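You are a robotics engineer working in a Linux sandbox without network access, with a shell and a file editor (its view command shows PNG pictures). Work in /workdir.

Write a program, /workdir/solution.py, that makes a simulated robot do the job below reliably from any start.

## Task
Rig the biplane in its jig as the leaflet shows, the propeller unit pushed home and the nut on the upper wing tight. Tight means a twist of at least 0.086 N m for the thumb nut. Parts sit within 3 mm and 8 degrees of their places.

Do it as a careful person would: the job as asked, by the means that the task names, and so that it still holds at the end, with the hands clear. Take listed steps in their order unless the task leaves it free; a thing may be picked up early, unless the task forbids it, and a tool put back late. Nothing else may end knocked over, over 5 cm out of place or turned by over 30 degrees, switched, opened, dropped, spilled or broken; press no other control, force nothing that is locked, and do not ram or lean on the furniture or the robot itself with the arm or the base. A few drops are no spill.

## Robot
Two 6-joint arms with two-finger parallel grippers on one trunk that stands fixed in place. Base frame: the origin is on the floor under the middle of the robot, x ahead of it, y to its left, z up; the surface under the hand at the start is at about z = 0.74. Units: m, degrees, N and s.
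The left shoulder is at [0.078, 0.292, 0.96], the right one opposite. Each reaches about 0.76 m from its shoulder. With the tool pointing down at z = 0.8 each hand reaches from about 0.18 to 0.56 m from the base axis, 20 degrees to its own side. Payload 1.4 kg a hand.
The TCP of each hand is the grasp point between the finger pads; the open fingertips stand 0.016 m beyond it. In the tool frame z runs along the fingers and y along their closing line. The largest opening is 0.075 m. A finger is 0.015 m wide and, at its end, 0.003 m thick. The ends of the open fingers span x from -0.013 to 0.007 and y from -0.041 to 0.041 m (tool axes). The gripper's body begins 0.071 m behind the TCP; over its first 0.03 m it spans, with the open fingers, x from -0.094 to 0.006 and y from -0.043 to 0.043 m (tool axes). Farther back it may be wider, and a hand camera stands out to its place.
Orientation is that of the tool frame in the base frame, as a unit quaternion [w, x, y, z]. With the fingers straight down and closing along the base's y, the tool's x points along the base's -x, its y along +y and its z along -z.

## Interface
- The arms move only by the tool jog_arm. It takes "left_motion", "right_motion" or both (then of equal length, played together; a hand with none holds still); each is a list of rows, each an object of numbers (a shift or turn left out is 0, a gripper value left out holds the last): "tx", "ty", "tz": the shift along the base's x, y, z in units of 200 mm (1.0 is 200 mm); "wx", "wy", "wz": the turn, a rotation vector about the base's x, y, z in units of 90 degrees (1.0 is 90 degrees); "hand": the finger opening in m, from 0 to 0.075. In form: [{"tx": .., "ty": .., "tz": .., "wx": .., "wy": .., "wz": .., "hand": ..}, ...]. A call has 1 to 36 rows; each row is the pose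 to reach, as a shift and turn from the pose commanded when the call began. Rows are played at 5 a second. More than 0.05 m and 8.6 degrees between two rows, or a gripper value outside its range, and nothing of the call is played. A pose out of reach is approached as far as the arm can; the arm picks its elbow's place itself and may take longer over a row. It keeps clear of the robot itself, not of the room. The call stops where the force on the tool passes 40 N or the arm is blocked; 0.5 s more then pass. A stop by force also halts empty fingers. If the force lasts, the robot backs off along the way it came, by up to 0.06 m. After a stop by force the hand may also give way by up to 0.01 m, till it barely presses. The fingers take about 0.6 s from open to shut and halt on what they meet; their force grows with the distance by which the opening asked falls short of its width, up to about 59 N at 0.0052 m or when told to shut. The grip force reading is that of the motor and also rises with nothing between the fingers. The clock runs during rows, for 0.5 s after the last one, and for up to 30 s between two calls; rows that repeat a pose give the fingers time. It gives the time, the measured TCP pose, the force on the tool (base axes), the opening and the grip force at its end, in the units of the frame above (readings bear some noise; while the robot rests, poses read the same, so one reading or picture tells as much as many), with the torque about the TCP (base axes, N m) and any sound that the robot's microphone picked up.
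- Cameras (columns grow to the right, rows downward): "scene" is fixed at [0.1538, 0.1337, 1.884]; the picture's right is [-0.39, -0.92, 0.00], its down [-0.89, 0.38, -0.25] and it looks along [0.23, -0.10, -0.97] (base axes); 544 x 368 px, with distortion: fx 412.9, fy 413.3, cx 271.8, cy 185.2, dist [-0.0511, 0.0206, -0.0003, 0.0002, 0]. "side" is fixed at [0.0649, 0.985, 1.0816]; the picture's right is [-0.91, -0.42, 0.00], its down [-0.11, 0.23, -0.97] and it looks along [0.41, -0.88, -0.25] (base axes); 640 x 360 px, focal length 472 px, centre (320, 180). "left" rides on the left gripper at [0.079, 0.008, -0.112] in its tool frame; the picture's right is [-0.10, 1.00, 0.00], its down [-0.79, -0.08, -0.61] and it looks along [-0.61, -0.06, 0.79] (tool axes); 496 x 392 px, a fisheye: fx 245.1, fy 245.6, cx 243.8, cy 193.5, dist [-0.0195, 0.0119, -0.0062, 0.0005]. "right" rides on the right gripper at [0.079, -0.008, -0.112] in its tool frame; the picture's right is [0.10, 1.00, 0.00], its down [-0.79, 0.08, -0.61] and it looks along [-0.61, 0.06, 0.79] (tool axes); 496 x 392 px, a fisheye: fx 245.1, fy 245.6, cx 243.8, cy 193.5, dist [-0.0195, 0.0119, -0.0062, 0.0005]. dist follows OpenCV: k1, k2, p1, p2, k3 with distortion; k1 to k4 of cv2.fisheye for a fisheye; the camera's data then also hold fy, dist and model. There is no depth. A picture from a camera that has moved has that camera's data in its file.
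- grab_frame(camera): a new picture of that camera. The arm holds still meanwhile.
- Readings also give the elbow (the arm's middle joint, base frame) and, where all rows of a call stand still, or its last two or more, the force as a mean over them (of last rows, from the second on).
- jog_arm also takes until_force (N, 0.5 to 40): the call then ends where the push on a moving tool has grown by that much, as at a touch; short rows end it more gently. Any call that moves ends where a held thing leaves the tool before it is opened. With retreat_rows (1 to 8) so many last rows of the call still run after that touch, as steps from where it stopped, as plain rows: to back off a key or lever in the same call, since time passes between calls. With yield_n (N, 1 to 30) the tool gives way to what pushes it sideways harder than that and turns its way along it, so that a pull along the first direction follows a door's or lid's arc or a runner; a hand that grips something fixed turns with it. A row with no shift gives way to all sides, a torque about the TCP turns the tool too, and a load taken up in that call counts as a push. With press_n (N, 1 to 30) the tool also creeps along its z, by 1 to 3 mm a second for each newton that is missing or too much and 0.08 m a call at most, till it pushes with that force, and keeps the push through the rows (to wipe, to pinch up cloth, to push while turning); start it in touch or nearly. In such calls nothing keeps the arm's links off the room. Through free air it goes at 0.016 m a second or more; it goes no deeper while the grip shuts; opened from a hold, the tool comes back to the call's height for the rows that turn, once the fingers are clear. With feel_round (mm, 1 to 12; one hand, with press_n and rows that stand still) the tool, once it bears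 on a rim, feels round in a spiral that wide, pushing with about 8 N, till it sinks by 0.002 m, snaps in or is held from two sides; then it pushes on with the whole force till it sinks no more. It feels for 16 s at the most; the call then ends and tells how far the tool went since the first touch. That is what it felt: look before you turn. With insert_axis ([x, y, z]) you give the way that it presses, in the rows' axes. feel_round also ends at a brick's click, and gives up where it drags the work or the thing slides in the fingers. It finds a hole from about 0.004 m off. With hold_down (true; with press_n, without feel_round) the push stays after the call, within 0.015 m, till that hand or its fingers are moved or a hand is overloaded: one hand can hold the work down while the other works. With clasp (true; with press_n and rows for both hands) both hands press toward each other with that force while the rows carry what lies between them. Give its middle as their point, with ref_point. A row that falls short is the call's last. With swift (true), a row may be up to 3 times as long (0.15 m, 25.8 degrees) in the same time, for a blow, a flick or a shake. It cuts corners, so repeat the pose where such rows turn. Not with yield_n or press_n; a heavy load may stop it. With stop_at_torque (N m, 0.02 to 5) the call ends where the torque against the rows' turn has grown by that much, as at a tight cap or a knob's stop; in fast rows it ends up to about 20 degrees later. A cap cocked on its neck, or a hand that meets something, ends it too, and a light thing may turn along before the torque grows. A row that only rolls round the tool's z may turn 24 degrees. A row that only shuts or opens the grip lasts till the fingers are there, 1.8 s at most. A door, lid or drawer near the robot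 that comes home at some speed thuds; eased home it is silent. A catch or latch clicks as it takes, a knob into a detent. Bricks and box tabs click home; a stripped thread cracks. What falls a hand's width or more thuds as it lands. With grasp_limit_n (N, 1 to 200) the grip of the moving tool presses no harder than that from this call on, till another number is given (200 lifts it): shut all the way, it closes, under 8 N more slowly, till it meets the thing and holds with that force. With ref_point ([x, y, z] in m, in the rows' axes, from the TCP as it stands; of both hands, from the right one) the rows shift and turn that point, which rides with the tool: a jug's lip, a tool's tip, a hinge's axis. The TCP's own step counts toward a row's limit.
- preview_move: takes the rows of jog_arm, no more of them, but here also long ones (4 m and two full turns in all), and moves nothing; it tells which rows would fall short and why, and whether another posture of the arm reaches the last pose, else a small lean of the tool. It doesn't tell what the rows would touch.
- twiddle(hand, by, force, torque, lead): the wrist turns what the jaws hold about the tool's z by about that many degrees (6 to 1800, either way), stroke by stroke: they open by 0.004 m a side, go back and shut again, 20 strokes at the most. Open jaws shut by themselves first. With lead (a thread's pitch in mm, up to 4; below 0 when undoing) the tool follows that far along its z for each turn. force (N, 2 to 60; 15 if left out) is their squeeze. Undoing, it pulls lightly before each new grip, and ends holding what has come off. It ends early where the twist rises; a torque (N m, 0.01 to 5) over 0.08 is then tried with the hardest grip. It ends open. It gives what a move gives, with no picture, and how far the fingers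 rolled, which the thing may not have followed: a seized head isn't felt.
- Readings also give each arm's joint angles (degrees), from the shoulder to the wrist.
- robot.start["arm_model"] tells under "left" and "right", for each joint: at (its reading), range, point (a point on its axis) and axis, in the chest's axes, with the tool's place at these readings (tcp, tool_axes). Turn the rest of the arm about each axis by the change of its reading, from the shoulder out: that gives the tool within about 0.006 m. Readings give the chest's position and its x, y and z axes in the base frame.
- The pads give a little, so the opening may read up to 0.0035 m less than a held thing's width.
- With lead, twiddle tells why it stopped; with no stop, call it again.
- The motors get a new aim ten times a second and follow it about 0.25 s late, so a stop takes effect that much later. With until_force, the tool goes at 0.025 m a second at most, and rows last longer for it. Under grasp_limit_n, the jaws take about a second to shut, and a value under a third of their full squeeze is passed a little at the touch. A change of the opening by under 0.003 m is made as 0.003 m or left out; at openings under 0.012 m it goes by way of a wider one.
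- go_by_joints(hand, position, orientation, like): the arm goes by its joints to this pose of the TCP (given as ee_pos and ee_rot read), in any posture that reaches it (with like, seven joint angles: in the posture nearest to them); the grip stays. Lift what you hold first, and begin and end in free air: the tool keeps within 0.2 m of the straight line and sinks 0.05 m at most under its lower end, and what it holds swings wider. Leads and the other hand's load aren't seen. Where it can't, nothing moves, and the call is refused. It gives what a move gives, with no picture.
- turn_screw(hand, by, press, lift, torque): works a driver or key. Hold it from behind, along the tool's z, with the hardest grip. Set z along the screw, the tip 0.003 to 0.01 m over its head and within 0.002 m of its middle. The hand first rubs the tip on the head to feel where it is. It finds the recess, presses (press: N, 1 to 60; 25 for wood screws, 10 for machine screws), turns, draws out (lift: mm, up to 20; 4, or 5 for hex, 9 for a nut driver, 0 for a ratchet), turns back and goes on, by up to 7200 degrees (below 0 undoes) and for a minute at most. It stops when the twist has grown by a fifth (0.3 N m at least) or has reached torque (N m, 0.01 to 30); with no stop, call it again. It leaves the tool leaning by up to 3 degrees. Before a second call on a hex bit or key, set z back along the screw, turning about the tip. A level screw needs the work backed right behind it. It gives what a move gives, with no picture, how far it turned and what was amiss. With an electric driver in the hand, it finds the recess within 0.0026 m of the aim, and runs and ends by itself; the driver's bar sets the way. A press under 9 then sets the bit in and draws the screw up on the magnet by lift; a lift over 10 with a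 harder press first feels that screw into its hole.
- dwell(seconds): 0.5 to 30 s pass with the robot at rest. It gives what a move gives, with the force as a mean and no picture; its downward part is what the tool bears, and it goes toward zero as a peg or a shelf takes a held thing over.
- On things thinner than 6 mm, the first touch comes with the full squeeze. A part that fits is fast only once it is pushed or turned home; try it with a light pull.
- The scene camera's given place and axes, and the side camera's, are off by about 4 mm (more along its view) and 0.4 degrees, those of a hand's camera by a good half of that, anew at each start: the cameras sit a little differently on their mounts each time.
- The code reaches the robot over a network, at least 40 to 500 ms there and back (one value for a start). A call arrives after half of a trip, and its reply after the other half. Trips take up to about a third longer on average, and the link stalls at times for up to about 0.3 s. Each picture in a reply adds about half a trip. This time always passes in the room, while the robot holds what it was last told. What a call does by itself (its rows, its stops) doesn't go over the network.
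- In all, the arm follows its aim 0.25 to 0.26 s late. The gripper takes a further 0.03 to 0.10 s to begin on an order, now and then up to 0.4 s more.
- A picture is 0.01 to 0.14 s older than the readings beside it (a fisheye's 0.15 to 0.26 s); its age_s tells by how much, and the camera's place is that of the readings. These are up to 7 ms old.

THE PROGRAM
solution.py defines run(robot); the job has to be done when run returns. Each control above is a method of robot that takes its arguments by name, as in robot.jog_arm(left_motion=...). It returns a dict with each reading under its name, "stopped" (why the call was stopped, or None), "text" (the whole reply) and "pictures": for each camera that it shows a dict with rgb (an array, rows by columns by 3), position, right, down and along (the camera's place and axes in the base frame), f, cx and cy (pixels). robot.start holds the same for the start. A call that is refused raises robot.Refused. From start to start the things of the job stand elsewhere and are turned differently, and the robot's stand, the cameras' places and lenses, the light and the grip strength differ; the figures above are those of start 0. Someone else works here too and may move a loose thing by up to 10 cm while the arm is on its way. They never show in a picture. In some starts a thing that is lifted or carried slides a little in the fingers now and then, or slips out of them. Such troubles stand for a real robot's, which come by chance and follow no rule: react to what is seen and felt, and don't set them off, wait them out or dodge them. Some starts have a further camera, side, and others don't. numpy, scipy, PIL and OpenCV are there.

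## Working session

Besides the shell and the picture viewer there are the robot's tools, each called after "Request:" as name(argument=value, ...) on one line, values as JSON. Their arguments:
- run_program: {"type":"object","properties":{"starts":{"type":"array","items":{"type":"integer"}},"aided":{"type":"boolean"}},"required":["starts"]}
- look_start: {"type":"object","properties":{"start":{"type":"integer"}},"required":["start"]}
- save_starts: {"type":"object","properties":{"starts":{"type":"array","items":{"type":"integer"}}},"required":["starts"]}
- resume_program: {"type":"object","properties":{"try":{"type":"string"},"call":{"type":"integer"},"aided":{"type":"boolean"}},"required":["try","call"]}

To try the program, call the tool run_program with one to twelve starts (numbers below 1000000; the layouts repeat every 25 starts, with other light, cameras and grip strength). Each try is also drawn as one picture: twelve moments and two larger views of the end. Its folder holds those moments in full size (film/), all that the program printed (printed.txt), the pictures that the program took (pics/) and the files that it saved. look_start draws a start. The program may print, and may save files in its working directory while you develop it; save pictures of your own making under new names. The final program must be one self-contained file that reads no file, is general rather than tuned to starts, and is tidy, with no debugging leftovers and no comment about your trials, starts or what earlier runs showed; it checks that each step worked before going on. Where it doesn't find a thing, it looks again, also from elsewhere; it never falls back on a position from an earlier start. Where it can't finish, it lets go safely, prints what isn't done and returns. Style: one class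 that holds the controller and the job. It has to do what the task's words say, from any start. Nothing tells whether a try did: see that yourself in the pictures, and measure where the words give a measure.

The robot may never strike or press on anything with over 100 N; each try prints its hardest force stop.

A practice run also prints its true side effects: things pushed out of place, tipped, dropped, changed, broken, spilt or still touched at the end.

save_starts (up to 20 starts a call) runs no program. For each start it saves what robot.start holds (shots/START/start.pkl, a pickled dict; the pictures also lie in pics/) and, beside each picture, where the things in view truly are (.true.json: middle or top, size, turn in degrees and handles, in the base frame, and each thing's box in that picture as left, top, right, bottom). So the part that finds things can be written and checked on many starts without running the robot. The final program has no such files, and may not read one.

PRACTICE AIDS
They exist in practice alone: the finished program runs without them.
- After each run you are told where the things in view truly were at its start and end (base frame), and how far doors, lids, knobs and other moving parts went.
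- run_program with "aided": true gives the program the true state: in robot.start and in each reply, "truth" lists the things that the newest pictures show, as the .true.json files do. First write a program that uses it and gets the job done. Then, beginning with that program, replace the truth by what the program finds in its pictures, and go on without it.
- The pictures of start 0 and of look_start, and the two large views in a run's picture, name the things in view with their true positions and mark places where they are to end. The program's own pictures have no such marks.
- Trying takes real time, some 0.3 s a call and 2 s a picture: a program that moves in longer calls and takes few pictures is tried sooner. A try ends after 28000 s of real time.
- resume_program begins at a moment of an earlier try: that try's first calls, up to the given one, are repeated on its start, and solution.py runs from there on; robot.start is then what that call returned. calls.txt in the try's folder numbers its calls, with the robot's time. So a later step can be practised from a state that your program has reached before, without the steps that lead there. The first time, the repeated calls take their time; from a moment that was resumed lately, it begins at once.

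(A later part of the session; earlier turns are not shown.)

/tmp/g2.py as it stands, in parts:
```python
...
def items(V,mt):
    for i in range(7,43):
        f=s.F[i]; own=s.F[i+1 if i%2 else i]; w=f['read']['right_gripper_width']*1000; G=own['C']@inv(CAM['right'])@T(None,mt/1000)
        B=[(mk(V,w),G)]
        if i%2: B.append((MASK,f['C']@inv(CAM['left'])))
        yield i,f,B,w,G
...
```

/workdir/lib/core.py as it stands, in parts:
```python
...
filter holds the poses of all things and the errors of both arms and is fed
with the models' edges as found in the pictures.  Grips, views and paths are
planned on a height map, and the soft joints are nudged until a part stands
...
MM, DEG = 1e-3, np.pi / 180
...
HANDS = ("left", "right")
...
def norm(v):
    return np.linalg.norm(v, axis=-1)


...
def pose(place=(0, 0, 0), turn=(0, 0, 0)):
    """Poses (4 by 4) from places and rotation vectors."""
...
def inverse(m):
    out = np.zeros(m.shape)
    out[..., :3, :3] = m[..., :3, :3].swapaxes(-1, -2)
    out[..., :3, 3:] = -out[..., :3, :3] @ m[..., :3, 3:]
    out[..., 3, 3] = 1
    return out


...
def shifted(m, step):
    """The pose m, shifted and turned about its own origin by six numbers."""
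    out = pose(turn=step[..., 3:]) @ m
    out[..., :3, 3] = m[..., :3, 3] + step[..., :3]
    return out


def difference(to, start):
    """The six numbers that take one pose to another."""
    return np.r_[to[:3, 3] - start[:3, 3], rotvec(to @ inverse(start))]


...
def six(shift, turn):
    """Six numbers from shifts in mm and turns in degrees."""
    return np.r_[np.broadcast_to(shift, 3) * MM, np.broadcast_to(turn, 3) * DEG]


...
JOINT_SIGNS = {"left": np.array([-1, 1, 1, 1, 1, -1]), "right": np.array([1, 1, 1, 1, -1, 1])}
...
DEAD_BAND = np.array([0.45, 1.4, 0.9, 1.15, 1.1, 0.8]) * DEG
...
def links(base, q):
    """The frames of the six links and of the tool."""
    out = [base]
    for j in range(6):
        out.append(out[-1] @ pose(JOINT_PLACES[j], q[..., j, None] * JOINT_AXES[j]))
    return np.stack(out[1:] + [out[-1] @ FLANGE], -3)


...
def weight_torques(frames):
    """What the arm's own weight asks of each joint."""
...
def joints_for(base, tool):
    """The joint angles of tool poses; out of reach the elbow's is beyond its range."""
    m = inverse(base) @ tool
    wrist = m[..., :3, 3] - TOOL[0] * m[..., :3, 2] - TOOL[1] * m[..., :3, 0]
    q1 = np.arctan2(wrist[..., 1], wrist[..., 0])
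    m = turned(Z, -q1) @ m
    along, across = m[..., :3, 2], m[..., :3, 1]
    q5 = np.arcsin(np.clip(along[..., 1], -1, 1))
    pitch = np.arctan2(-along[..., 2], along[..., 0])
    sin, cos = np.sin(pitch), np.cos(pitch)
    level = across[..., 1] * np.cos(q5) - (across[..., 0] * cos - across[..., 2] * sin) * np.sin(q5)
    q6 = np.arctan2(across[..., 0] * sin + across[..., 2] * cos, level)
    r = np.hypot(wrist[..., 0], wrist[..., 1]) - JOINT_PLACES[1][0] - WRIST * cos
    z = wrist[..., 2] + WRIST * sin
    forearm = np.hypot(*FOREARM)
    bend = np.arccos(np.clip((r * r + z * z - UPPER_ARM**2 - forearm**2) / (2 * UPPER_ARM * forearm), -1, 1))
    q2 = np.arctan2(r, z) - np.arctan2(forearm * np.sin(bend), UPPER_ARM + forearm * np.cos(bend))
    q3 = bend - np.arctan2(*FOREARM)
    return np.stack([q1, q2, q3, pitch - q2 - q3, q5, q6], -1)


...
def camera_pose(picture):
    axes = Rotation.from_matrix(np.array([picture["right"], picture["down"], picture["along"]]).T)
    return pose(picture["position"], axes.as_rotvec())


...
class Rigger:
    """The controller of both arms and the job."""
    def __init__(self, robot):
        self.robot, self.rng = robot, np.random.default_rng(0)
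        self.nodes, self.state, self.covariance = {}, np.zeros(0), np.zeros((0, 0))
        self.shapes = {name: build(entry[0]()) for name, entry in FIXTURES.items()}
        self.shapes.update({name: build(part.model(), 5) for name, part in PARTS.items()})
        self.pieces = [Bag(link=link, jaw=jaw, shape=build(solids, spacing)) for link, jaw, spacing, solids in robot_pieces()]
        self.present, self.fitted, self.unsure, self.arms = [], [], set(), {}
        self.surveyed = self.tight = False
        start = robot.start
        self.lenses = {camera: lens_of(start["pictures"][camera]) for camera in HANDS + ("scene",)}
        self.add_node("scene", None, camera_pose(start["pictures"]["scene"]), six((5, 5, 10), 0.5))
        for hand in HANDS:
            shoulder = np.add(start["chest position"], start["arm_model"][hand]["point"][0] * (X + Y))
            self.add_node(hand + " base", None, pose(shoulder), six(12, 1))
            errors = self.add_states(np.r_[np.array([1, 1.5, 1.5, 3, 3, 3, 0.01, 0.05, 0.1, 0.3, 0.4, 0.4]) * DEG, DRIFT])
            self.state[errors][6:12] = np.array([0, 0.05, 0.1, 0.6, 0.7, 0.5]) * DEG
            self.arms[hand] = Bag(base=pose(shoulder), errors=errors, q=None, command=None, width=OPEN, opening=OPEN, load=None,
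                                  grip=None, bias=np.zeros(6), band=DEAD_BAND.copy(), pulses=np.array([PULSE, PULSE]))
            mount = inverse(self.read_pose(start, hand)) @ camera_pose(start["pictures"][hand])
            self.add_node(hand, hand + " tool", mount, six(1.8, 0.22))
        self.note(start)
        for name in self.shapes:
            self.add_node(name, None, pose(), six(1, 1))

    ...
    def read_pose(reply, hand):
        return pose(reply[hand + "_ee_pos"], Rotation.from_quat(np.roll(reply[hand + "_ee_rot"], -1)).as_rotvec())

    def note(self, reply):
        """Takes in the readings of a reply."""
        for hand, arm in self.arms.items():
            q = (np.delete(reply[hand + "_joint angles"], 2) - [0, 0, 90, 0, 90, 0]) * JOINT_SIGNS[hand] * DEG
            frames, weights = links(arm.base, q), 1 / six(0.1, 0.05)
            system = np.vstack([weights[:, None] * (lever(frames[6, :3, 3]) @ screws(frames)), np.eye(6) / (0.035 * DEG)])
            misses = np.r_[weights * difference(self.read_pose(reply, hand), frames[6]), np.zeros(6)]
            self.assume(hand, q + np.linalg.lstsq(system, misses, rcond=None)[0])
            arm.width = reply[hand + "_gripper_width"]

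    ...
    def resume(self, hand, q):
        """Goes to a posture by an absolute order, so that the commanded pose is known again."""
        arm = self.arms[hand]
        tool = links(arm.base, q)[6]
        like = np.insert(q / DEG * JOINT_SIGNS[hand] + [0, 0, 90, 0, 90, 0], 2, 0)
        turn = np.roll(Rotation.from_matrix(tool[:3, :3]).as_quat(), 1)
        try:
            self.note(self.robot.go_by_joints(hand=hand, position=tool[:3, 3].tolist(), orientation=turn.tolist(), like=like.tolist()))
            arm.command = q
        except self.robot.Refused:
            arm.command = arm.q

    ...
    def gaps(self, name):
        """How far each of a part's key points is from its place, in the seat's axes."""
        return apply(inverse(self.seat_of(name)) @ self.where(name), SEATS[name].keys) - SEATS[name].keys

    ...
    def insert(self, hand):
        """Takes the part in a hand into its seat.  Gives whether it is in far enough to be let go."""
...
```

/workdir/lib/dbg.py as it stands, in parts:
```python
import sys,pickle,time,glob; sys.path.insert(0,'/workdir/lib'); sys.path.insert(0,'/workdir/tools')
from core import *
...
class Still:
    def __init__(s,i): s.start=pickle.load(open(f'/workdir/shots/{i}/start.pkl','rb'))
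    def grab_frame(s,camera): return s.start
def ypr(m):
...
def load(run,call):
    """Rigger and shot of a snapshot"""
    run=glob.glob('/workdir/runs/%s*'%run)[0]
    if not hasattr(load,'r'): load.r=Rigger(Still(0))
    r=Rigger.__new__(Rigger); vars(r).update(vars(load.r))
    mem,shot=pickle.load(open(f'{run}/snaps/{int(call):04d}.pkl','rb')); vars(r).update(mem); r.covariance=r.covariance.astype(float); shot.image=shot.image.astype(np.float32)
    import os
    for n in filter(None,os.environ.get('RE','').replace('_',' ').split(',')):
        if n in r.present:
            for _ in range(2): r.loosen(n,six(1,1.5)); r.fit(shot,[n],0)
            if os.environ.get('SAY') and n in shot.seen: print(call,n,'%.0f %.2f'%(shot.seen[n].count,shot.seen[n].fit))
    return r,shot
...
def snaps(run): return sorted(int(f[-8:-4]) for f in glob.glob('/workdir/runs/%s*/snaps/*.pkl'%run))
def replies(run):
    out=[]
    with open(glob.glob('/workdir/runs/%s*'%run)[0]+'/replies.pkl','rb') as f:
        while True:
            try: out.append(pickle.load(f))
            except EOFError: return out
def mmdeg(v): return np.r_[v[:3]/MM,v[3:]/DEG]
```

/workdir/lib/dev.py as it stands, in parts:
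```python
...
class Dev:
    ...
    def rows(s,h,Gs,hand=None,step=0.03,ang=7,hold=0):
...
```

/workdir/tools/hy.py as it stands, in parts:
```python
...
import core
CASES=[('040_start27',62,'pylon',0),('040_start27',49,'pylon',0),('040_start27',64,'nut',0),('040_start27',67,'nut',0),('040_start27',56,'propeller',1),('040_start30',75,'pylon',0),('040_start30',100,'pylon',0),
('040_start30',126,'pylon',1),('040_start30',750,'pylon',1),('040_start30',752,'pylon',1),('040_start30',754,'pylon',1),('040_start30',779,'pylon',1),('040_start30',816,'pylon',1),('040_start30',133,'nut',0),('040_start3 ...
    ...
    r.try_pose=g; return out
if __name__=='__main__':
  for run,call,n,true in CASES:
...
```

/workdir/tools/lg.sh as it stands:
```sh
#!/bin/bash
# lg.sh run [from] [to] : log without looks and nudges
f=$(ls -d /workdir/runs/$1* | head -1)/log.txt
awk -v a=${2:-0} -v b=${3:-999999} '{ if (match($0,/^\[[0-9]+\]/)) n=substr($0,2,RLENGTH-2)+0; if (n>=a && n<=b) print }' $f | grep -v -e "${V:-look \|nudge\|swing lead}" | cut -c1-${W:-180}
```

```bash
cd /workdir && export OMP_NUM_THREADS=1 OPENBLAS_NUM_THREADS=1 && sed -n 156,182p runs/040_start30/calls.txt | cut -c1-100; ls runs/040_start30/pics | head -5; python3 - <<'E'
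import sys,json,glob; sys.path.insert(0,'lib')
from dbg import *
run='040_start30'; R=replies(run); st=pickle.load(open(glob.glob('runs/%s*'%run)[0]+'/start.pkl','rb'))
mount={h:inverse(Rigger.read_pose(st,h))@camera_pose(st['pictures'][h]) for h in HANDS}
files=sorted(glob.glob('runs/%s/pics/*.json'%run)); print(len(files),files[:3],files[-2:])
last=st; n=0; moved=[]
for c,k,kw,rep in R:
    if k=='dwell': moved.append(max(norm(np.subtract(rep[h+'_ee_pos'],last[h+'_ee_pos'])) for h in HANDS)/MM)
    if k!='grab_frame': last=rep
print(len(moved),np.percentile(moved,[50,90,99,100]))
print([ (c,k,kw.get('camera'),{a:b for a,b in rep.items() if a!='text'}) for c,k,kw,rep in R[157:158]], R[157][3]['text'])
E
```

```text
156 430.9 s dwell
157 431.7 s grab_frame
158 432.7 s grab_frame
159 434.4 s dwell
160 435.0 s grab_frame
161 436.8 s dwell
162 437.3 s grab_frame
163 439.0 s dwell
164 441.5 s jog_arm
165 442.1 s grab_frame
166 443.1 s grab_frame
167 444.8 s dwell
168 445.3 s grab_frame
169 447.2 s dwell
170 447.7 s grab_frame
171 449.4 s dwell
172 451.1 s jog_arm
173 451.6 s grab_frame
174 452.6 s grab_frame
175 454.5 s dwell
176 455.1 s grab_frame
177 456.8 s dwell
178 457.4 s grab_frame
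179 459.1 s dwell
180 460.8 s jog_arm
181 461.3 s grab_frame
182 462.5 s grab_frame
000_left.json
000_left.png
000_right.json
000_right.png
000_scene.json
360 ['runs/040_start30/pics/000_left.json', 'runs/040_start30/pics/000_right.json', 'runs/040_start30/pics/000_scene.json'] ['runs/040_start30/pics/877_right.json', 'runs/040_start30/pics/879_right.json']
148 [0.14 0.42 1.79 4.21]
[(158, 'grab_frame', 'right', {'stopped': None, 'taken': '', 'truth': [{'name': 'lower wing', 'centre': [0.417, 0.116, 0.812], 'size': [0.28, 0.052, 0.011], 'yaw': -90.0, 'tilt': 1, 'foot_top_z': [0.805, 0.818]}, {'name': 'upper wing', 'centre': [0.427, 0.42, 0.757], 'size': [0.28, 0.052, 0.004], 'yaw': -90.0, 'tilt': 0, 'foot_top_z': [0.755, 0.759]}, {'name': 'tailplane', 'centre': [0.507, 0.42, 0.756], 'size': [0.108, 0.038, 0.003], 'yaw': -90.0, 'tilt': 0, 'foot_top_z': [0.755, 0.758]}, {'name': 'fuselage', 'centre': [0.309, -0.022, 0.773], 'size': [0.07, 0.193, 0.101], 'yaw': -175.0, 'tilt': 12, 'foot_top_z': [0.704, 0.842]}, {'name': 'wing strut', 'centre': [0.487, -0.214, 0.775], 'size': [0.003, 0.023, 0.06], 'yaw': -90.0, 'tilt': 0, 'foot_top_z': [0.745, 0.805]}, {'name': 'wing strut', 'centre': [0.487, -0.25, 0.775], 'size': [0.003, 0.023, 0.06], 'yaw': -90.0, 'tilt': 0, 'foot_top_z': [0.745, 0.805]}, {'name': 'wing pylon', 'centre': [0.435, -0.208, 0.751], 'size': [0.012, 0.034, 0.022], 'yaw': -3.0, 'tilt': 90, 'foot_top_z': [0.745, 0.757]}, {'name': 'tail fin', 'centre': [0.492, -0.286, 0.77], 'size': [0.003, 0.035, 0.051], 'yaw': -90.0, 'tilt': 2, 'foot_top_z': [0.744, 0.796]}, {'name': 'propeller unit', 'centre': [0.361, -0.25, 0.771], 'size': [0.096, 0.048, 0.022], 'yaw': -90.0, 'tilt': 0, 'foot_top_z': [0.76, 0.782]}, {'name': 'thumb nut', 'centre': [0.6, -0.267, 0.746], 'size':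 [0.02, 0.02, 0.013], 'yaw': 135.0, 'tilt': 0, 'foot_top_z': [0.74, 0.753]}, {'name': 'biplane leaflet', 'centre': [0.639, 0.071, 0.885], 'size': [0.42, 0.136, 0.29], 'yaw': -89.0, 'tilt': 0, 'foot_top_z': [0.74, 1.03]}, {'name': 'mailing box lid flap', 'centre': [0.25, -0.431, 0.741], 'handles': [[0.25, -0.421, 0.741]], 'moves': 'turns', 'axis': [1.0, 0.0, 0.0], 'pivot': [0.25, -0.45, 0.741], 'now': 0.0, 'shut_open': [90.0, 0.0]}]})] taken
```

```bash
cd /workdir && export OMP_NUM_THREADS=1 OPENBLAS_NUM_THREADS=1 && cat runs/040_start30/pics/877_right.json | head -c 600; echo; python3 - <<'E'
import sys,json,glob,os; sys.path.insert(0,'lib')
from dbg import *
run='040_start30'; R=replies(run); st=pickle.load(open(glob.glob('runs/%s*'%run)[0]+'/start.pkl','rb'))
mount={h:inverse(Rigger.read_pose(st,h))@camera_pose(st['pictures'][h]) for h in HANDS}
files=[f for f in sorted(glob.glob('runs/%s/pics/*.json'%run)) if not os.path.basename(f).startswith('000') and 'scene' not in f and 'true' not in f]
last=st; G=[]
for c,k,kw,rep in R:
    if k!='grab_frame': last=rep
    elif kw['camera']!='scene': G.append((c,kw['camera'],last))
print(len(G),len(files))
for (c,h,last),f in list(zip(G,files))[:200]:
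    if not(c<60 or 150<c<175): continue
    p=json.load(open(f)); p=p.get('camera',p); m=camera_pose(p); t=Rigger.read_pose(last,h); d=difference(m,t@mount[h]); own=inverse(t@mount[h])
    print(c,h,os.path.basename(f)[:6],mmdeg(d),'tool axes',t[:3,:3].T@d[:3]/MM,t[:3,:3].T@d[3:]/DEG)
E
```

```text
{"position": [0.2188, -0.0105, 0.898], "right": [-0.2067, 0.9784, -0.0007], "down": [-0.1236, -0.0253, 0.992], "along": [0.9706, 0.2052, 0.1261], "f": 245.1, "cx": 243.8, "cy": 193.5, "fy": 245.6, "dist": [-0.0195, 0.0119, -0.0062, 0.0005], "model": "fisheye", "age_s": 0.213}
354 354
4 left 004_le [ 0.17  0.46 -0.57 -0.03  0.12 -0.02] tool axes [-0.28  0.35  0.6 ] [-0.02  0.12  0.02]
5 right 005_ri [ 1.16  3.65 -0.43  0.31  0.08 -1.54] tool axes [0.41 3.82 0.3 ] [-0.07  0.23  1.55]
7 right 008_ri [-0.09 -0.34 -0.09  0.1  -0.03  0.01] tool axes [-0.05 -0.34  0.1 ] [-0.1   0.01  0.  ]
9 left 011_le [-0.14 -0.54  0.26  0.09  0.11  0.03] tool axes [-0.54 -0.3   0.02] [ 0.06  0.12 -0.07]
11 left 014_le [ 0.8   0.82  0.21  0.02  0.11 -0.02] tool axes [-0.58  0.67  0.75] [0.02 0.06 0.1 ]
13 left 017_le [ 0.89  0.45  0.61 -0.07  0.1  -0.06] tool axes [-1.14  0.13  0.24] [0.07 0.11 0.04]
15 left 020_le [0.61 1.3  0.09 0.   0.07 0.02] tool axes [-0.74  0.91  0.83] [-0.02  0.06  0.03]
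18 right 025_ri [1.32 0.71 0.36 0.07 0.   0.04] tool axes [-1.41 -0.49  0.34] [-0.06 -0.05 -0.01]
20 right 028_ri [ 0.44 -0.16  0.18  0.09 -0.03  0.05] tool axes [-0.46 -0.19 -0.03] [-0.1  -0.04 -0.02]
24 right 034_ri [ 0.53  0.04  0.04  0.07 -0.07  0.1 ] tool axes [-0.41 -0.1   0.32] [-0.1  -0.09 -0.04]
26 right 037_ri [-0.17 -0.76  0.41 -0.03 -0.04  0.08] tool axes [-0.74 -0.48  0.11] [-0.09 -0.02 -0.03]
29 left 042_le [ 0.26 -0.33 -0.19 -0.01  0.08  0.02] tool axes [-0.37  0.13  0.25] [ 0.08  0.01 -0.03]
34 right 049_ri [ 0.86  0.34  0.25  0.02 -0.05 -0.02] tool axes [-0.89 -0.04  0.36] [ 0.01 -0.06  0.01]
40 right 056_ri [0.98 0.32 0.26 0.   0.04 0.02] tool axes [-0.97 -0.1   0.42] [-0.02  0.04  0.  ]
47 right 065_ri [ 1.09  0.77  0.36  0.03 -0.02 -0.01] tool axes [-1.25  0.25  0.51] [-0.01 -0.03  0.01]
50 right 068_ri [1.46 0.1  0.34 0.04 0.   0.02] tool axes [-1.32 -0.51  0.5 ] [-0.04 -0.01  0.  ]
53 right 073_ri [ 0.7   1.97  0.49  0.03 -0.01  0.07] tool axes [-1.8  -0.87  0.79] [-0.03 -0.03 -0.06]
55 right 075_ri [0.81 1.84 0.29 0.14 0.04 0.09] tool axes [-1.57 -0.97  0.84] [-0.08 -0.14 -0.06]
57 right 077_ri [ 0.65  1.93  0.61 -0.01  0.02  0.02] tool axes [-1.84 -0.82  0.68] [-0.03  0.01 -0.  ]
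151 right 188_ri [ 0.86  1.63  0.48  0.18 -0.05 -0.01] tool axes [-1.15 -0.64  1.39] [ 0.   -0.18 -0.03]
153 right 190_ri [ 0.76  1.83  0.48  0.18 -0.05 -0.01] tool axes [-1.21 -0.52  1.57] [ 0.01 -0.18 -0.03]
155 right 192_ri [ 0.76  1.83  0.38  0.18 -0.05 -0.01] tool axes [-1.11 -0.53  1.6 ] [ 0.01 -0.19 -0.03]
157 left 195_le [-0.03 -0.39  0.01  0.12  0.09  0.03] tool axes [-0.39 -0.04 -0.03] [ 0.09  0.12 -0.02]
158 right 196_ri [ 0.76  1.73  0.38  0.18 -0.06 -0.02] tool axes [-1.08 -0.54  1.51] [ 0.01 -0.19 -0.03]
160 right 198_ri [ 0.66  1.73  0.38  0.19 -0.06 -0.02] tool axes [-1.07 -0.44  1.5 ] [ 0.02 -0.2  -0.04]
162 right 200_ri [ 0.76  1.83  0.48  0.19 -0.06 -0.02] tool axes [-1.21 -0.52  1.57] [ 0.02 -0.2  -0.04]
165 left 203_le [-0.09 -0.49 -0.27  0.14  0.02 -0.05] tool axes [-0.5  -0.12  0.25] [0.01 0.13 0.05]
166 right 204_ri [ 0.66  1.83  0.38  0.2  -0.08 -0.02] tool axes [-1.1  -0.43  1.6 ] [ 0.03 -0.2  -0.05]
168 right 206_ri [ 0.76  1.83  0.38  0.2  -0.08 -0.03] tool axes [-1.11 -0.53  1.6 ] [ 0.03 -0.21 -0.05]
170 right 208_ri [ 0.59  1.64  0.81  0.02 -0.03 -0.09] tool axes [-1.42 -0.34  1.26] [ 0.09 -0.03  0.  ]
173 left 211_le [-0.15 -0.4  -0.33  0.08  0.03 -0.07] tool axes [-0.41 -0.17  0.31] [0.02 0.08 0.08]
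174 right 212_ri [ 0.49  1.64  0.81  0.03 -0.04 -0.09] tool axes [-1.41 -0.25  1.25] [ 0.1  -0.04 -0.  ]
```

```bash
cd /workdir && V='look \|swing lead' tools/lg.sh 040_start30 373 574 | cut -c1-150 | sed 's/  */ /g' | awk '/nudge/{next} {print}' | head -70
```

```text
[373] take tailplane True width 36.9 force 25.7 off plan [ 1.13 -0.81 -1.15 -0.02 -0.21 -0.2 ]
[383] guard 707 [1.01 1.01 1.02] [2.85 2.34 2.48]
[392] settle right True [ 1.05 -0.84 -2.46 -0.42 0.05 -0.11] in 1
[399] settle right True [ 0.57 -0.79 -0.47 -0.25 0.02 -0.05] in 1
[399] guarding at [-38.86 -1.93 28. ] lean [ 13.32 -48.29 0. ] [-0.57 0.79 0.47 0.25 -0.02 0.05]
[399] MARK ready tailplane clock 841.9 cpu 75 13:51:14
[406] miss 3.51 gaps [-0.16 -0.85 18.88 -0.16 -1.2 18.44] rot [-0.51 0.99 -0.77] doubt 0.65
[414] miss 1.23 gaps [-0.2 -0.31 0.74 -0.2 -0.15 0.31] rot [-0.83 0.96 0.35] doubt 0.94
[417] miss 0.91 gaps [-0.32 0.22 0.77 -0.32 0.23 0.33] rot [-0.77 0.98 0.02] doubt 0.56
[420] miss 0.80 gaps [-0.34 0.24 1.02 -0.35 0.26 0.63] rot [-0.74 0.86 0.06] doubt 0.54
[427] miss 0.67 gaps [-0.27 0.55 1.83 -0.27 0.62 1.42] rot [-0.73 0.92 0.14] doubt 0.63
[430] miss 0.45 gaps [-0.28 0.34 2.41 -0.29 0.38 2.04] rot [-0.7 0.81 0.1 ] doubt 0.52
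[438] miss 0.20 gaps [-0.47 0.35 2.86 -0.47 0.38 2.51] rot [-0.72 0.77 0.07] doubt 0.85
[446] miss 0.39 gaps [-0.77 0.42 3.2 -0.78 0.5 2.84] rot [-0.79 0.79 0.17] doubt 0.85
[454] miss 0.41 gaps [-0.22 0.45 4.15 -0.22 0.54 3.84] rot [-0.86 0.68 0.19] doubt 1.01
[462] miss 3.48 gaps [-2.31 1.31 7.93 -2.32 1.41 7.41] rot [-0.66 1.13 0.21] doubt 0.93
[472] miss 0.71 gaps [-0.24 0.95 3.23 -0.24 0.7 2.97] rot [-0.96 0.57 -0.53] doubt 0.79
[480] miss 0.54 gaps [-0.48 0.71 3.6 -0.48 0.62 3.33] rot [-0.89 0.61 -0.19] doubt 0.63
[488] miss 0.96 gaps [-0.66 0.89 4.51 -0.67 0.82 4.19] rot [-0.92 0.72 -0.14] doubt 0.89
[496] miss 2.46 gaps [-1.54 1.05 7.2 -1.55 1. 6.79] rot [-0.77 0.9 -0.1 ] doubt 0.52
[504] miss 2.32 gaps [-1.57 0.82 7.09 -1.57 0.73 6.65] rot [-0.95 0.97 -0.18] doubt 0.69
[512] miss 2.41 gaps [-2.44 1.26 4.02 -2.44 1.21 3.49] rot [-0.88 1.18 -0.09] doubt 0.93
[520] miss 2.22 gaps [-1.99 1.13 4.87 -2. 1.11 4.4 ] rot [-0.92 1.04 -0.03] doubt 0.49
[528] miss 1.78 gaps [ 3.08 -0.67 9.88 3.08 -0.68 9.87] rot [-1.34 0.02 -0.02] doubt 0.75
[536] miss 1.01 gaps [1.11 0.51 9.6 1.11 0.55 9.37] rot [-1.22 0.49 0.09] doubt 1.04
[544] miss 0.58 gaps [ 0.6 -0.14 9.22 0.6 -0.51 8.98] rot [-1.44 0.55 -0.8 ] doubt 0.91
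[557] swung gaps [-0.02 0.43 2.49 -0.02 0.12 2.05] rot [-1.26 0.98 -0.68] doubt 0.52
[563] shaken gaps [ 0.4 -0.27 -1.12 0.4 -0.38 -1.57] rot [-1.21 1.01 -0.22] doubt 0.79
[563] MARK entered tailplane clock 1054.5 cpu 89 13:55:48
[563] MARK inserted tailplane clock 1054.5 cpu 89 13:55:48
[573] confirm tailplane gaps [ 0.01 -0.44 -0.6 0.01 -0.44 -0.73] rot [-0.05 0.29 -0.01] doubt 0.87
[573] MARK fitted tailplane clock 1070.3 cpu 89 13:56:00
```

```bash
cd /workdir && export OMP_NUM_THREADS=1 OPENBLAS_NUM_THREADS=1 && cat > tools/tv.py <<'E'
"""tv.py run part truthname from to : estimate against truth, relative to the fuselage"""
import sys; sys.path.insert(0,'/workdir/lib')
from dbg import *
run,n,k,a,b=sys.argv[1:6]; a,b=int(a),int(b); S=set(snaps(run)); q=None
for c,kind,kw,rep in replies(run):
    if not a<=c<=b: continue
    t={x['name']:x for x in rep.get('truth',[])}
    if kind=='jog_arm':
        h='left' if 'left_motion' in kw else 'right'; print(c,'jog',h,len(kw[h+'_motion']),np.array(rep[h+'_ee_pos'])/MM,np.delete(rep[h+'_joint angles'],2))
    if c in S and k in t and 'fuselage' in t:
        r,shot=load(run,c); s=shot.seen.get(n)
        if s: print(c,'   ',shot.camera,'true',np.array(t[k]['centre'])/MM,t[k]['tilt'],'fus',np.array(t['fuselage']['centre'])/MM,t['fuselage']['tilt'],'est gaps',r.gaps(n).mean(0)/MM,'%d/%.2f'%(s.count,s.fit))
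E
python3 tools/tv.py 040_start30 tailplane tailplane 399 490 | cut -c1-150
```

```text
399 jog right 6 [361.4 115.9 842.8] [  69.    41.6  107.1   -6.7  126.4 -106.9]
400     left true [530. 115. 834.] 1 fus [453. 115. 802.] 0 est gaps [-0.08 -1.14 18.73] 55/0.60
406     right true [530. 115. 834.] 1 fus [453. 115. 802.] 0 est gaps [-0.16 -1.02 18.66] 21/0.40
407 jog left 8 [530.8 135.2 832. ] [ 20.8  57.7  51.6  65.8  80.6 -67.5]
408     left true [530. 115. 815.] 1 fus [453. 115. 802.] 0 est gaps [ 0.2 -0.6  0.2] 51/0.65
414     right true [530. 115. 816.] 1 fus [453. 115. 802.] 0 est gaps [-0.2  -0.23  0.53] 21/0.20
415 jog left 6 [530.7 136.  832.3] [ 20.7  57.6  51.6  66.   80.6 -68. ]
416     left true [530. 116. 816.] 1 fus [453. 115. 802.] 0 est gaps [-0.38  0.1   0.45] 52/0.67
417     right true [530. 116. 816.] 1 fus [453. 115. 802.] 0 est gaps [-0.32  0.23  0.55] 21/0.17
418 jog left 6 [530.5 136.  832.2] [ 20.7  57.5  51.8  65.9  80.6 -68. ]
419     left true [530. 116. 816.] 1 fus [453. 115. 802.] 0 est gaps [-0.37  0.21  0.78] 54/0.65
420     right true [530. 116. 816.] 1 fus [453. 115. 802.] 0 est gaps [-0.35  0.25  0.82] 23/0.19
421 jog left 5 [530.  135.9 833. ] [ 20.8  57.4  51.7  66.   80.6 -68. ]
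422     left true [530. 116. 817.] 1 fus [453. 115. 802.] 0 est gaps [-0.38  0.34  1.4 ] 57/0.63
427     right true [530. 116. 817.] 1 fus [453. 115. 802.] 0 est gaps [-0.27  0.59  1.63] 24/0.20
428 jog left 5 [530.  135.5 833.7] [ 20.8  57.4  51.6  66.1  80.6 -68. ]
429     left true [530. 116. 817.] 1 fus [453. 115. 802.] 0 est gaps [-0.28  0.36  2.19] 56/0.60
430     right true [530. 116. 817.] 1 fus [453. 115. 802.] 0 est gaps [-0.28  0.36  2.22] 24/0.22
431 jog left 5 [529.9 134.8 834. ] [ 20.9  57.4  51.6  66.1  80.6 -68. ]
432     left true [530. 116. 818.] 1 fus [453. 115. 802.] 0 est gaps [-0.39  0.16  2.42] 57/0.62
438     right true [530. 116. 818.] 1 fus [453. 115. 802.] 0 est gaps [-0.47  0.36  2.69] 24/0.17
439 jog left 5 [530.  135.4 834.3] [ 20.8  57.3  51.7  66.1  80.6 -68. ]
440     left true [530. 116. 818.] 1 fus [453. 115. 802.] 0 est gaps [-0.43  0.35  2.87] 57/0.61
446     right true [529. 116. 818.] 1 fus [453. 115. 802.] 0 est gaps [-0.77  0.46  3.02] 24/0.19
447 jog left 5 [529.7 136.3 834.6] [ 20.7  57.2  51.9  66.1  80.6 -68.1]
448     left true [529. 116. 818.] 1 fus [453. 115. 802.] 0 est gaps [-0.6   0.52  3.39] 57/0.59
454     right true [530. 116. 819.] 1 fus [453. 115. 802.] 0 est gaps [-0.22  0.49  3.99] 24/0.28
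455 jog left 5 [528.5 137.3 838.8] [ 20.7  57.2  50.9  67.5  80.6 -68.1]
456     left true [528. 117. 823.] 2 fus [453. 115. 802.] 0 est gaps [-2.1   1.3   7.82] 55/0.62
462     right true [528. 117. 823.] 2 fus [453. 115. 802.] 0 est gaps [-2.32  1.36  7.67] 24/0.31
463 jog left 2 [533.  135.4 836.7] [ 20.7  57.2  51.4  66.   80.5 -68.8]
466     left true [530. 116. 818.] 1 fus [453. 115. 802.] 0 est gaps [-0.38  0.74  2.83] 57/0.61
472     right true [530. 116. 818.] 1 fus [453. 115. 802.] 0 est gaps [-0.24  0.83  3.1 ] 23/0.22
473 jog left 5 [529.6 136.3 834.4] [ 20.7  57.1  52.   66.   80.5 -68.5]
474     left true [529. 116. 818.] 1 fus [453. 115. 802.] 0 est gaps [-0.65  0.82  3.27] 57/0.60
480     right true [530. 116. 819.] 1 fus [453. 115. 802.] 0 est gaps [-0.48  0.66  3.46] 23/0.23
481 jog left 5 [529.2 136.3 834.9] [ 20.7  57.1  52.   66.2  80.5 -68.5]
482     left true [529. 117. 819.] 1 fus [453. 115. 802.] 0 est gaps [-1.04  0.94  3.79] 56/0.58
488     right true [529. 117. 820.] 1 fus [453. 115. 802.] 0 est gaps [-0.66  0.85  4.35] 25/0.25
489 jog left 5 [528.7 136.1 837.9] [ 20.8  57.1  51.3  67.   80.5 -68.4]
490     left true [528. 117. 822.] 1 fus [453. 115. 802.] 0 est gaps [-1.68  1.17  6.86] 55/0.61
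```

```bash
cd /workdir && export OMP_NUM_THREADS=1 OPENBLAS_NUM_THREADS=1 && cat > tools/fr.py <<'E'
"""fr.py run.. : lead that the joints needed, by way and gravity torque"""
import sys; sys.path.insert(0,'/workdir/lib')
from dbg import *
def calls(run):
    st=pickle.load(open(glob.glob('/workdir/runs/%s*'%run)[0]+'/start.pkl','rb'))
    base={h:pose(np.add(st["chest position"], st["arm_model"][h]["point"][0] * (X + Y))) for h in HANDS}
    Q=lambda rep,h:(np.delete(rep[h+"_joint angles"],2)-[0,0,90,0,90,0])*JOINT_SIGNS[h]*DEG
    cmd={}; last=st
    for c,k,kw,rep in replies(run):
        if k=='go_by_joints': cmd[kw['hand']]=pose(kw['position'],Rotation.from_quat(np.roll(kw['orientation'],-1)).as_rotvec())
        if k=='jog_arm':
            h='left' if 'left_motion' in kw else 'right'
            T=np.array([shifted(cmd[h],np.array([r[a] for a in('tx','ty','tz','wx','wy','wz')])*six(200,90)) for r in kw[h+'_motion']]); cmd[h]=T[-1]
            if not rep['stopped'] and 'out of reach' not in rep['text']: yield Bag(call=c,hand=h,rows=joints_for(base[h],T),q0=Q(last,h),q=Q(rep,h),width=rep[h+'_gripper_width'])
        if k!='grab_frame': last=rep
if __name__=='__main__':
  for run in sys.argv[1:]:
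    D=[c for c in calls(run) if len(c.rows)>=5 and np.abs(c.rows[-2]-c.rows[-3]).max()<1e-4 and np.abs(c.rows[-1]-c.rows[-2]).max()>.2*DEG]
    print(run,len(D))
    for h in HANDS:
      for j in range(6):
        d=np.array([(np.sign(c.rows[-2,j]-c.rows[-1,j]),(c.rows[-2,j]-c.q[j])/DEG,weight_torques(links(np.eye(4),c.q))[j]) for c in D if c.hand==h and abs(c.q[j]-c.q0[j])>1*DEG and abs(c.rows[-2,j]-c.rows[-1,j])>.45*DEAD_BAND[j]])
        o=''
        for s in(1,-1):
            e=d[d[:,0]==s] if len(d) else []
            if len(e)>5:
                p=np.polyfit(e[:,2],e[:,1],1) if j and np.ptp(e[:,2])>.05 else [0,e[:,1].mean()]
                o+=' | %+d n%3d mean %5.2f sd %.2f slope %5.2f at0 %5.2f res %.2f'%(s,len(e),e[:,1].mean(),e[:,1].std(),p[0],p[1],(e[:,1]-np.polyval(p,e[:,2])).std())
        if len(d): print(h[0],j+1,'tq %4.1f..%4.1f'%(d[:,2].min(),d[:,2].max()),o)
E
python3 tools/fr.py 040_start30 040_start28
```

```text
040_start30 165
l 1 tq  0.0.. 0.0  | +1 n 12 mean  0.67 sd 0.26 slope  0.00 at0  0.67 res 0.26 | -1 n 14 mean -0.74 sd 0.08 slope  0.00 at0 -0.74 res 0.08
l 2 tq  1.8..12.8  | +1 n 26 mean  1.20 sd 0.25 slope  0.06 at0  0.66 res 0.21 | -1 n 17 mean -1.31 sd 0.61 slope -0.14 at0 -0.60 res 0.24
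l 3 tq  2.6.. 6.1  | +1 n 23 mean  0.89 sd 0.27 slope -0.04 at0  1.09 res 0.27 | -1 n 26 mean -1.20 sd 0.46 slope -0.05 at0 -0.95 res 0.46
l 4 tq -0.1.. 1.5  | +1 n 22 mean  1.58 sd 0.25 slope -0.14 at0  1.63 res 0.25 | -1 n 32 mean -1.56 sd 0.38 slope -0.11 at0 -1.51 res 0.38
l 5 tq -0.5.. 0.5  | +1 n 12 mean  1.18 sd 0.09 slope  0.00 at0  1.18 res 0.09 | -1 n 14 mean -1.10 sd 0.16 slope -0.46 at0 -0.99 res 0.14
l 6 tq -0.0.. 0.0  | +1 n 14 mean  0.76 sd 0.15 slope -2.43 at0  0.77 res 0.14 | -1 n 12 mean -0.77 sd 0.32 slope -6.37 at0 -0.76 res 0.31
r 1 tq  0.0.. 0.0  | +1 n 16 mean  0.64 sd 0.12 slope  0.00 at0  0.64 res 0.12 | -1 n 24 mean -0.58 sd 0.18 slope  0.00 at0 -0.58 res 0.18
r 2 tq  1.8..13.9  | +1 n 51 mean  1.34 sd 0.30 slope  0.08 at0  0.63 res 0.24 | -1 n 27 mean -1.57 sd 0.55 slope -0.13 at0 -0.75 res 0.22
r 3 tq  2.6.. 6.4  | +1 n 20 mean  0.78 sd 0.24 slope -0.10 at0  1.29 res 0.23 | -1 n 53 mean -1.24 sd 0.35 slope -0.09 at0 -0.76 res 0.35
r 4 tq -0.2.. 1.6  | +1 n 28 mean  1.64 sd 0.28 slope -0.07 at0  1.69 res 0.28 | -1 n 50 mean -1.51 sd 0.33 slope -0.31 at0 -1.21 res 0.31
r 5 tq -0.5.. 0.5  | +1 n 23 mean  1.31 sd 0.16 slope  0.01 at0  1.31 res 0.16 | -1 n 17 mean -1.29 sd 0.15 slope -0.23 at0 -1.27 res 0.14
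r 6 tq -0.0.. 0.0  | +1 n 25 mean  0.99 sd 0.24 slope  0.00 at0  0.99 res 0.24 | -1 n 18 mean -0.85 sd 0.22 slope  0.00 at0 -0.85 res 0.22
040_start28 91
l 1 tq  0.0.. 0.0  | +1 n 19 mean  0.76 sd 0.23 slope  0.00 at0  0.76 res 0.23 | -1 n 24 mean -0.73 sd 0.13 slope  0.00 at0 -0.73 res 0.13
l 2 tq  1.8..13.3  | +1 n 36 mean  1.39 sd 0.28 slope  0.09 at0  0.55 res 0.18 | -1 n 19 mean -1.13 sd 0.51 slope -0.13 at0 -0.66 res 0.19
l 3 tq  3.7.. 5.8  | +1 n 19 mean  0.89 sd 0.15 slope -0.04 at0  1.07 res 0.15 | -1 n 30 mean -1.08 sd 0.23 slope -0.08 at0 -0.69 res 0.23
l 4 tq -0.3.. 1.5  | +1 n 19 mean  1.47 sd 0.16 slope  0.63 at0  1.27 res 0.12 | -1 n 37 mean -1.52 sd 0.27 slope -0.30 at0 -1.37 res 0.23
l 5 tq -0.6.. 0.4  | +1 n 23 mean  1.41 sd 0.11 slope -0.29 at0  1.32 res 0.09 | -1 n 20 mean -1.40 sd 0.13 slope -0.14 at0 -1.39 res 0.13
l 6 tq -0.0.. 0.0  | +1 n 21 mean  1.04 sd 0.21 slope  3.26 at0  1.05 res 0.21 | -1 n 21 mean -1.04 sd 0.19 slope  0.84 at0 -1.04 res 0.19
r 1 tq  0.0.. 0.0  | +1 n 13 mean  0.56 sd 0.09 slope  0.00 at0  0.56 res 0.09 | -1 n 14 mean -0.63 sd 0.23 slope  0.00 at0 -0.63 res 0.23
r 2 tq  1.8..12.9  | +1 n 22 mean  1.37 sd 0.31 slope  0.10 at0  0.49 res 0.15 | -1 n 12 mean -0.96 sd 0.48 slope -0.17 at0 -0.44 res 0.10
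r 3 tq  4.0.. 6.1  | +1 n 12 mean  0.98 sd 0.13 slope  0.07 at0  0.58 res 0.13 | -1 n 23 mean -1.25 sd 0.28 slope -0.25 at0  0.02 res 0.25
r 4 tq -0.2.. 1.3  | +1 n 13 mean  1.18 sd 0.16 slope -0.59 at0  1.37 res 0.16 | -1 n 21 mean -1.33 sd 0.26 slope -0.22 at0 -1.22 res 0.24
r 5 tq -0.4.. 0.6  | +1 n 16 mean  1.33 sd 0.11 slope  0.07 at0  1.33 res 0.11 | -1 n 12 mean -1.26 sd 0.11 slope  0.26 at0 -1.34 res 0.10
r 6 tq -0.0.. 0.0  | +1 n 11 mean  0.92 sd 0.19 slope  0.00 at0  0.92 res 0.19 | -1 n 15 mean -1.01 sd 0.25 slope  0.00 at0 -1.01 res 0.25
```

```bash
cd /workdir && cat tools/ed.py && grep -n "\.bias\|\.band" src/*.py | cut -c1-190
```

```text
def sub(f,a,b,n=1):
    f='/workdir/src/'+f if '/' not in f else f
    s=open(f).read(); assert s.count(a)>=1,(f,a); assert n==0 or s.count(a)==1,('many',f,a); open(f,'w').write(s.replace(a,b))
def cut(f,a,b,new):
    """replace from the start of a up to (not including) b"""
    f='/workdir/src/'+f if '/' not in f else f
    s=open(f).read(); i=s.index(a); j=len(s) if b is None else s.index(b,i+1); open(f,'w').write(s[:i]+new+s[j:])
src/f_move.py:112:        rows = goals[1:] + arm.bias + ahead * arm.band
src/f_move.py:113:        done = self.send(hand, list(rows) + [rows[-1]] * 2 + [path[-1] + arm.bias])
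src/f_move.py:122:        arm.bias = arm.bias + 0.2 * short
src/f_move.py:123:        arm.band = np.clip(arm.band + 0.2 * short * ways, 0.5 * DEAD_BAND, 2 * DEAD_BAND)
src/g_hold.py:16:        self.send(hand, [before + ways * arm.pulses[side] + step / PULSE_GAIN, before + step + arm.bias])
src/g_hold.py:231:            self.send(hand, [self.arms[hand].q + self.arms[hand].bias] * 3, opening)
src/g_hold.py:284:        self.send(hand, [self.arms[hand].q + self.arms[hand].bias])
src/g_hold.py:289:        start, levers, lead = arm.q, self.levers(hand, point, -Z), arm.band[1]
src/g_hold.py:290:        while levers @ (arm.q - start) < drop and start[1] + lead - arm.q[1] < arm.band[1] + 0.8 * DEG + force * levers[1] / STIFFNESS[1]:
src/g_hold.py:291:            if not self.send(hand, [start + arm.bias + np.eye(6)[1] * (lead + step * DEG) for step in (0.1, 0.2, 0.3, 0.3)]):
src/g_hold.py:299:        goal = arm.q + arm.bias + norm(force) * levers / STIFFNESS + np.eye(6)[1] * arm.band * -unit(force)[2]
src/g_nut.py:51:        self.send(hand, [arm.q + arm.bias] * 2, NUT_OPENING)
```

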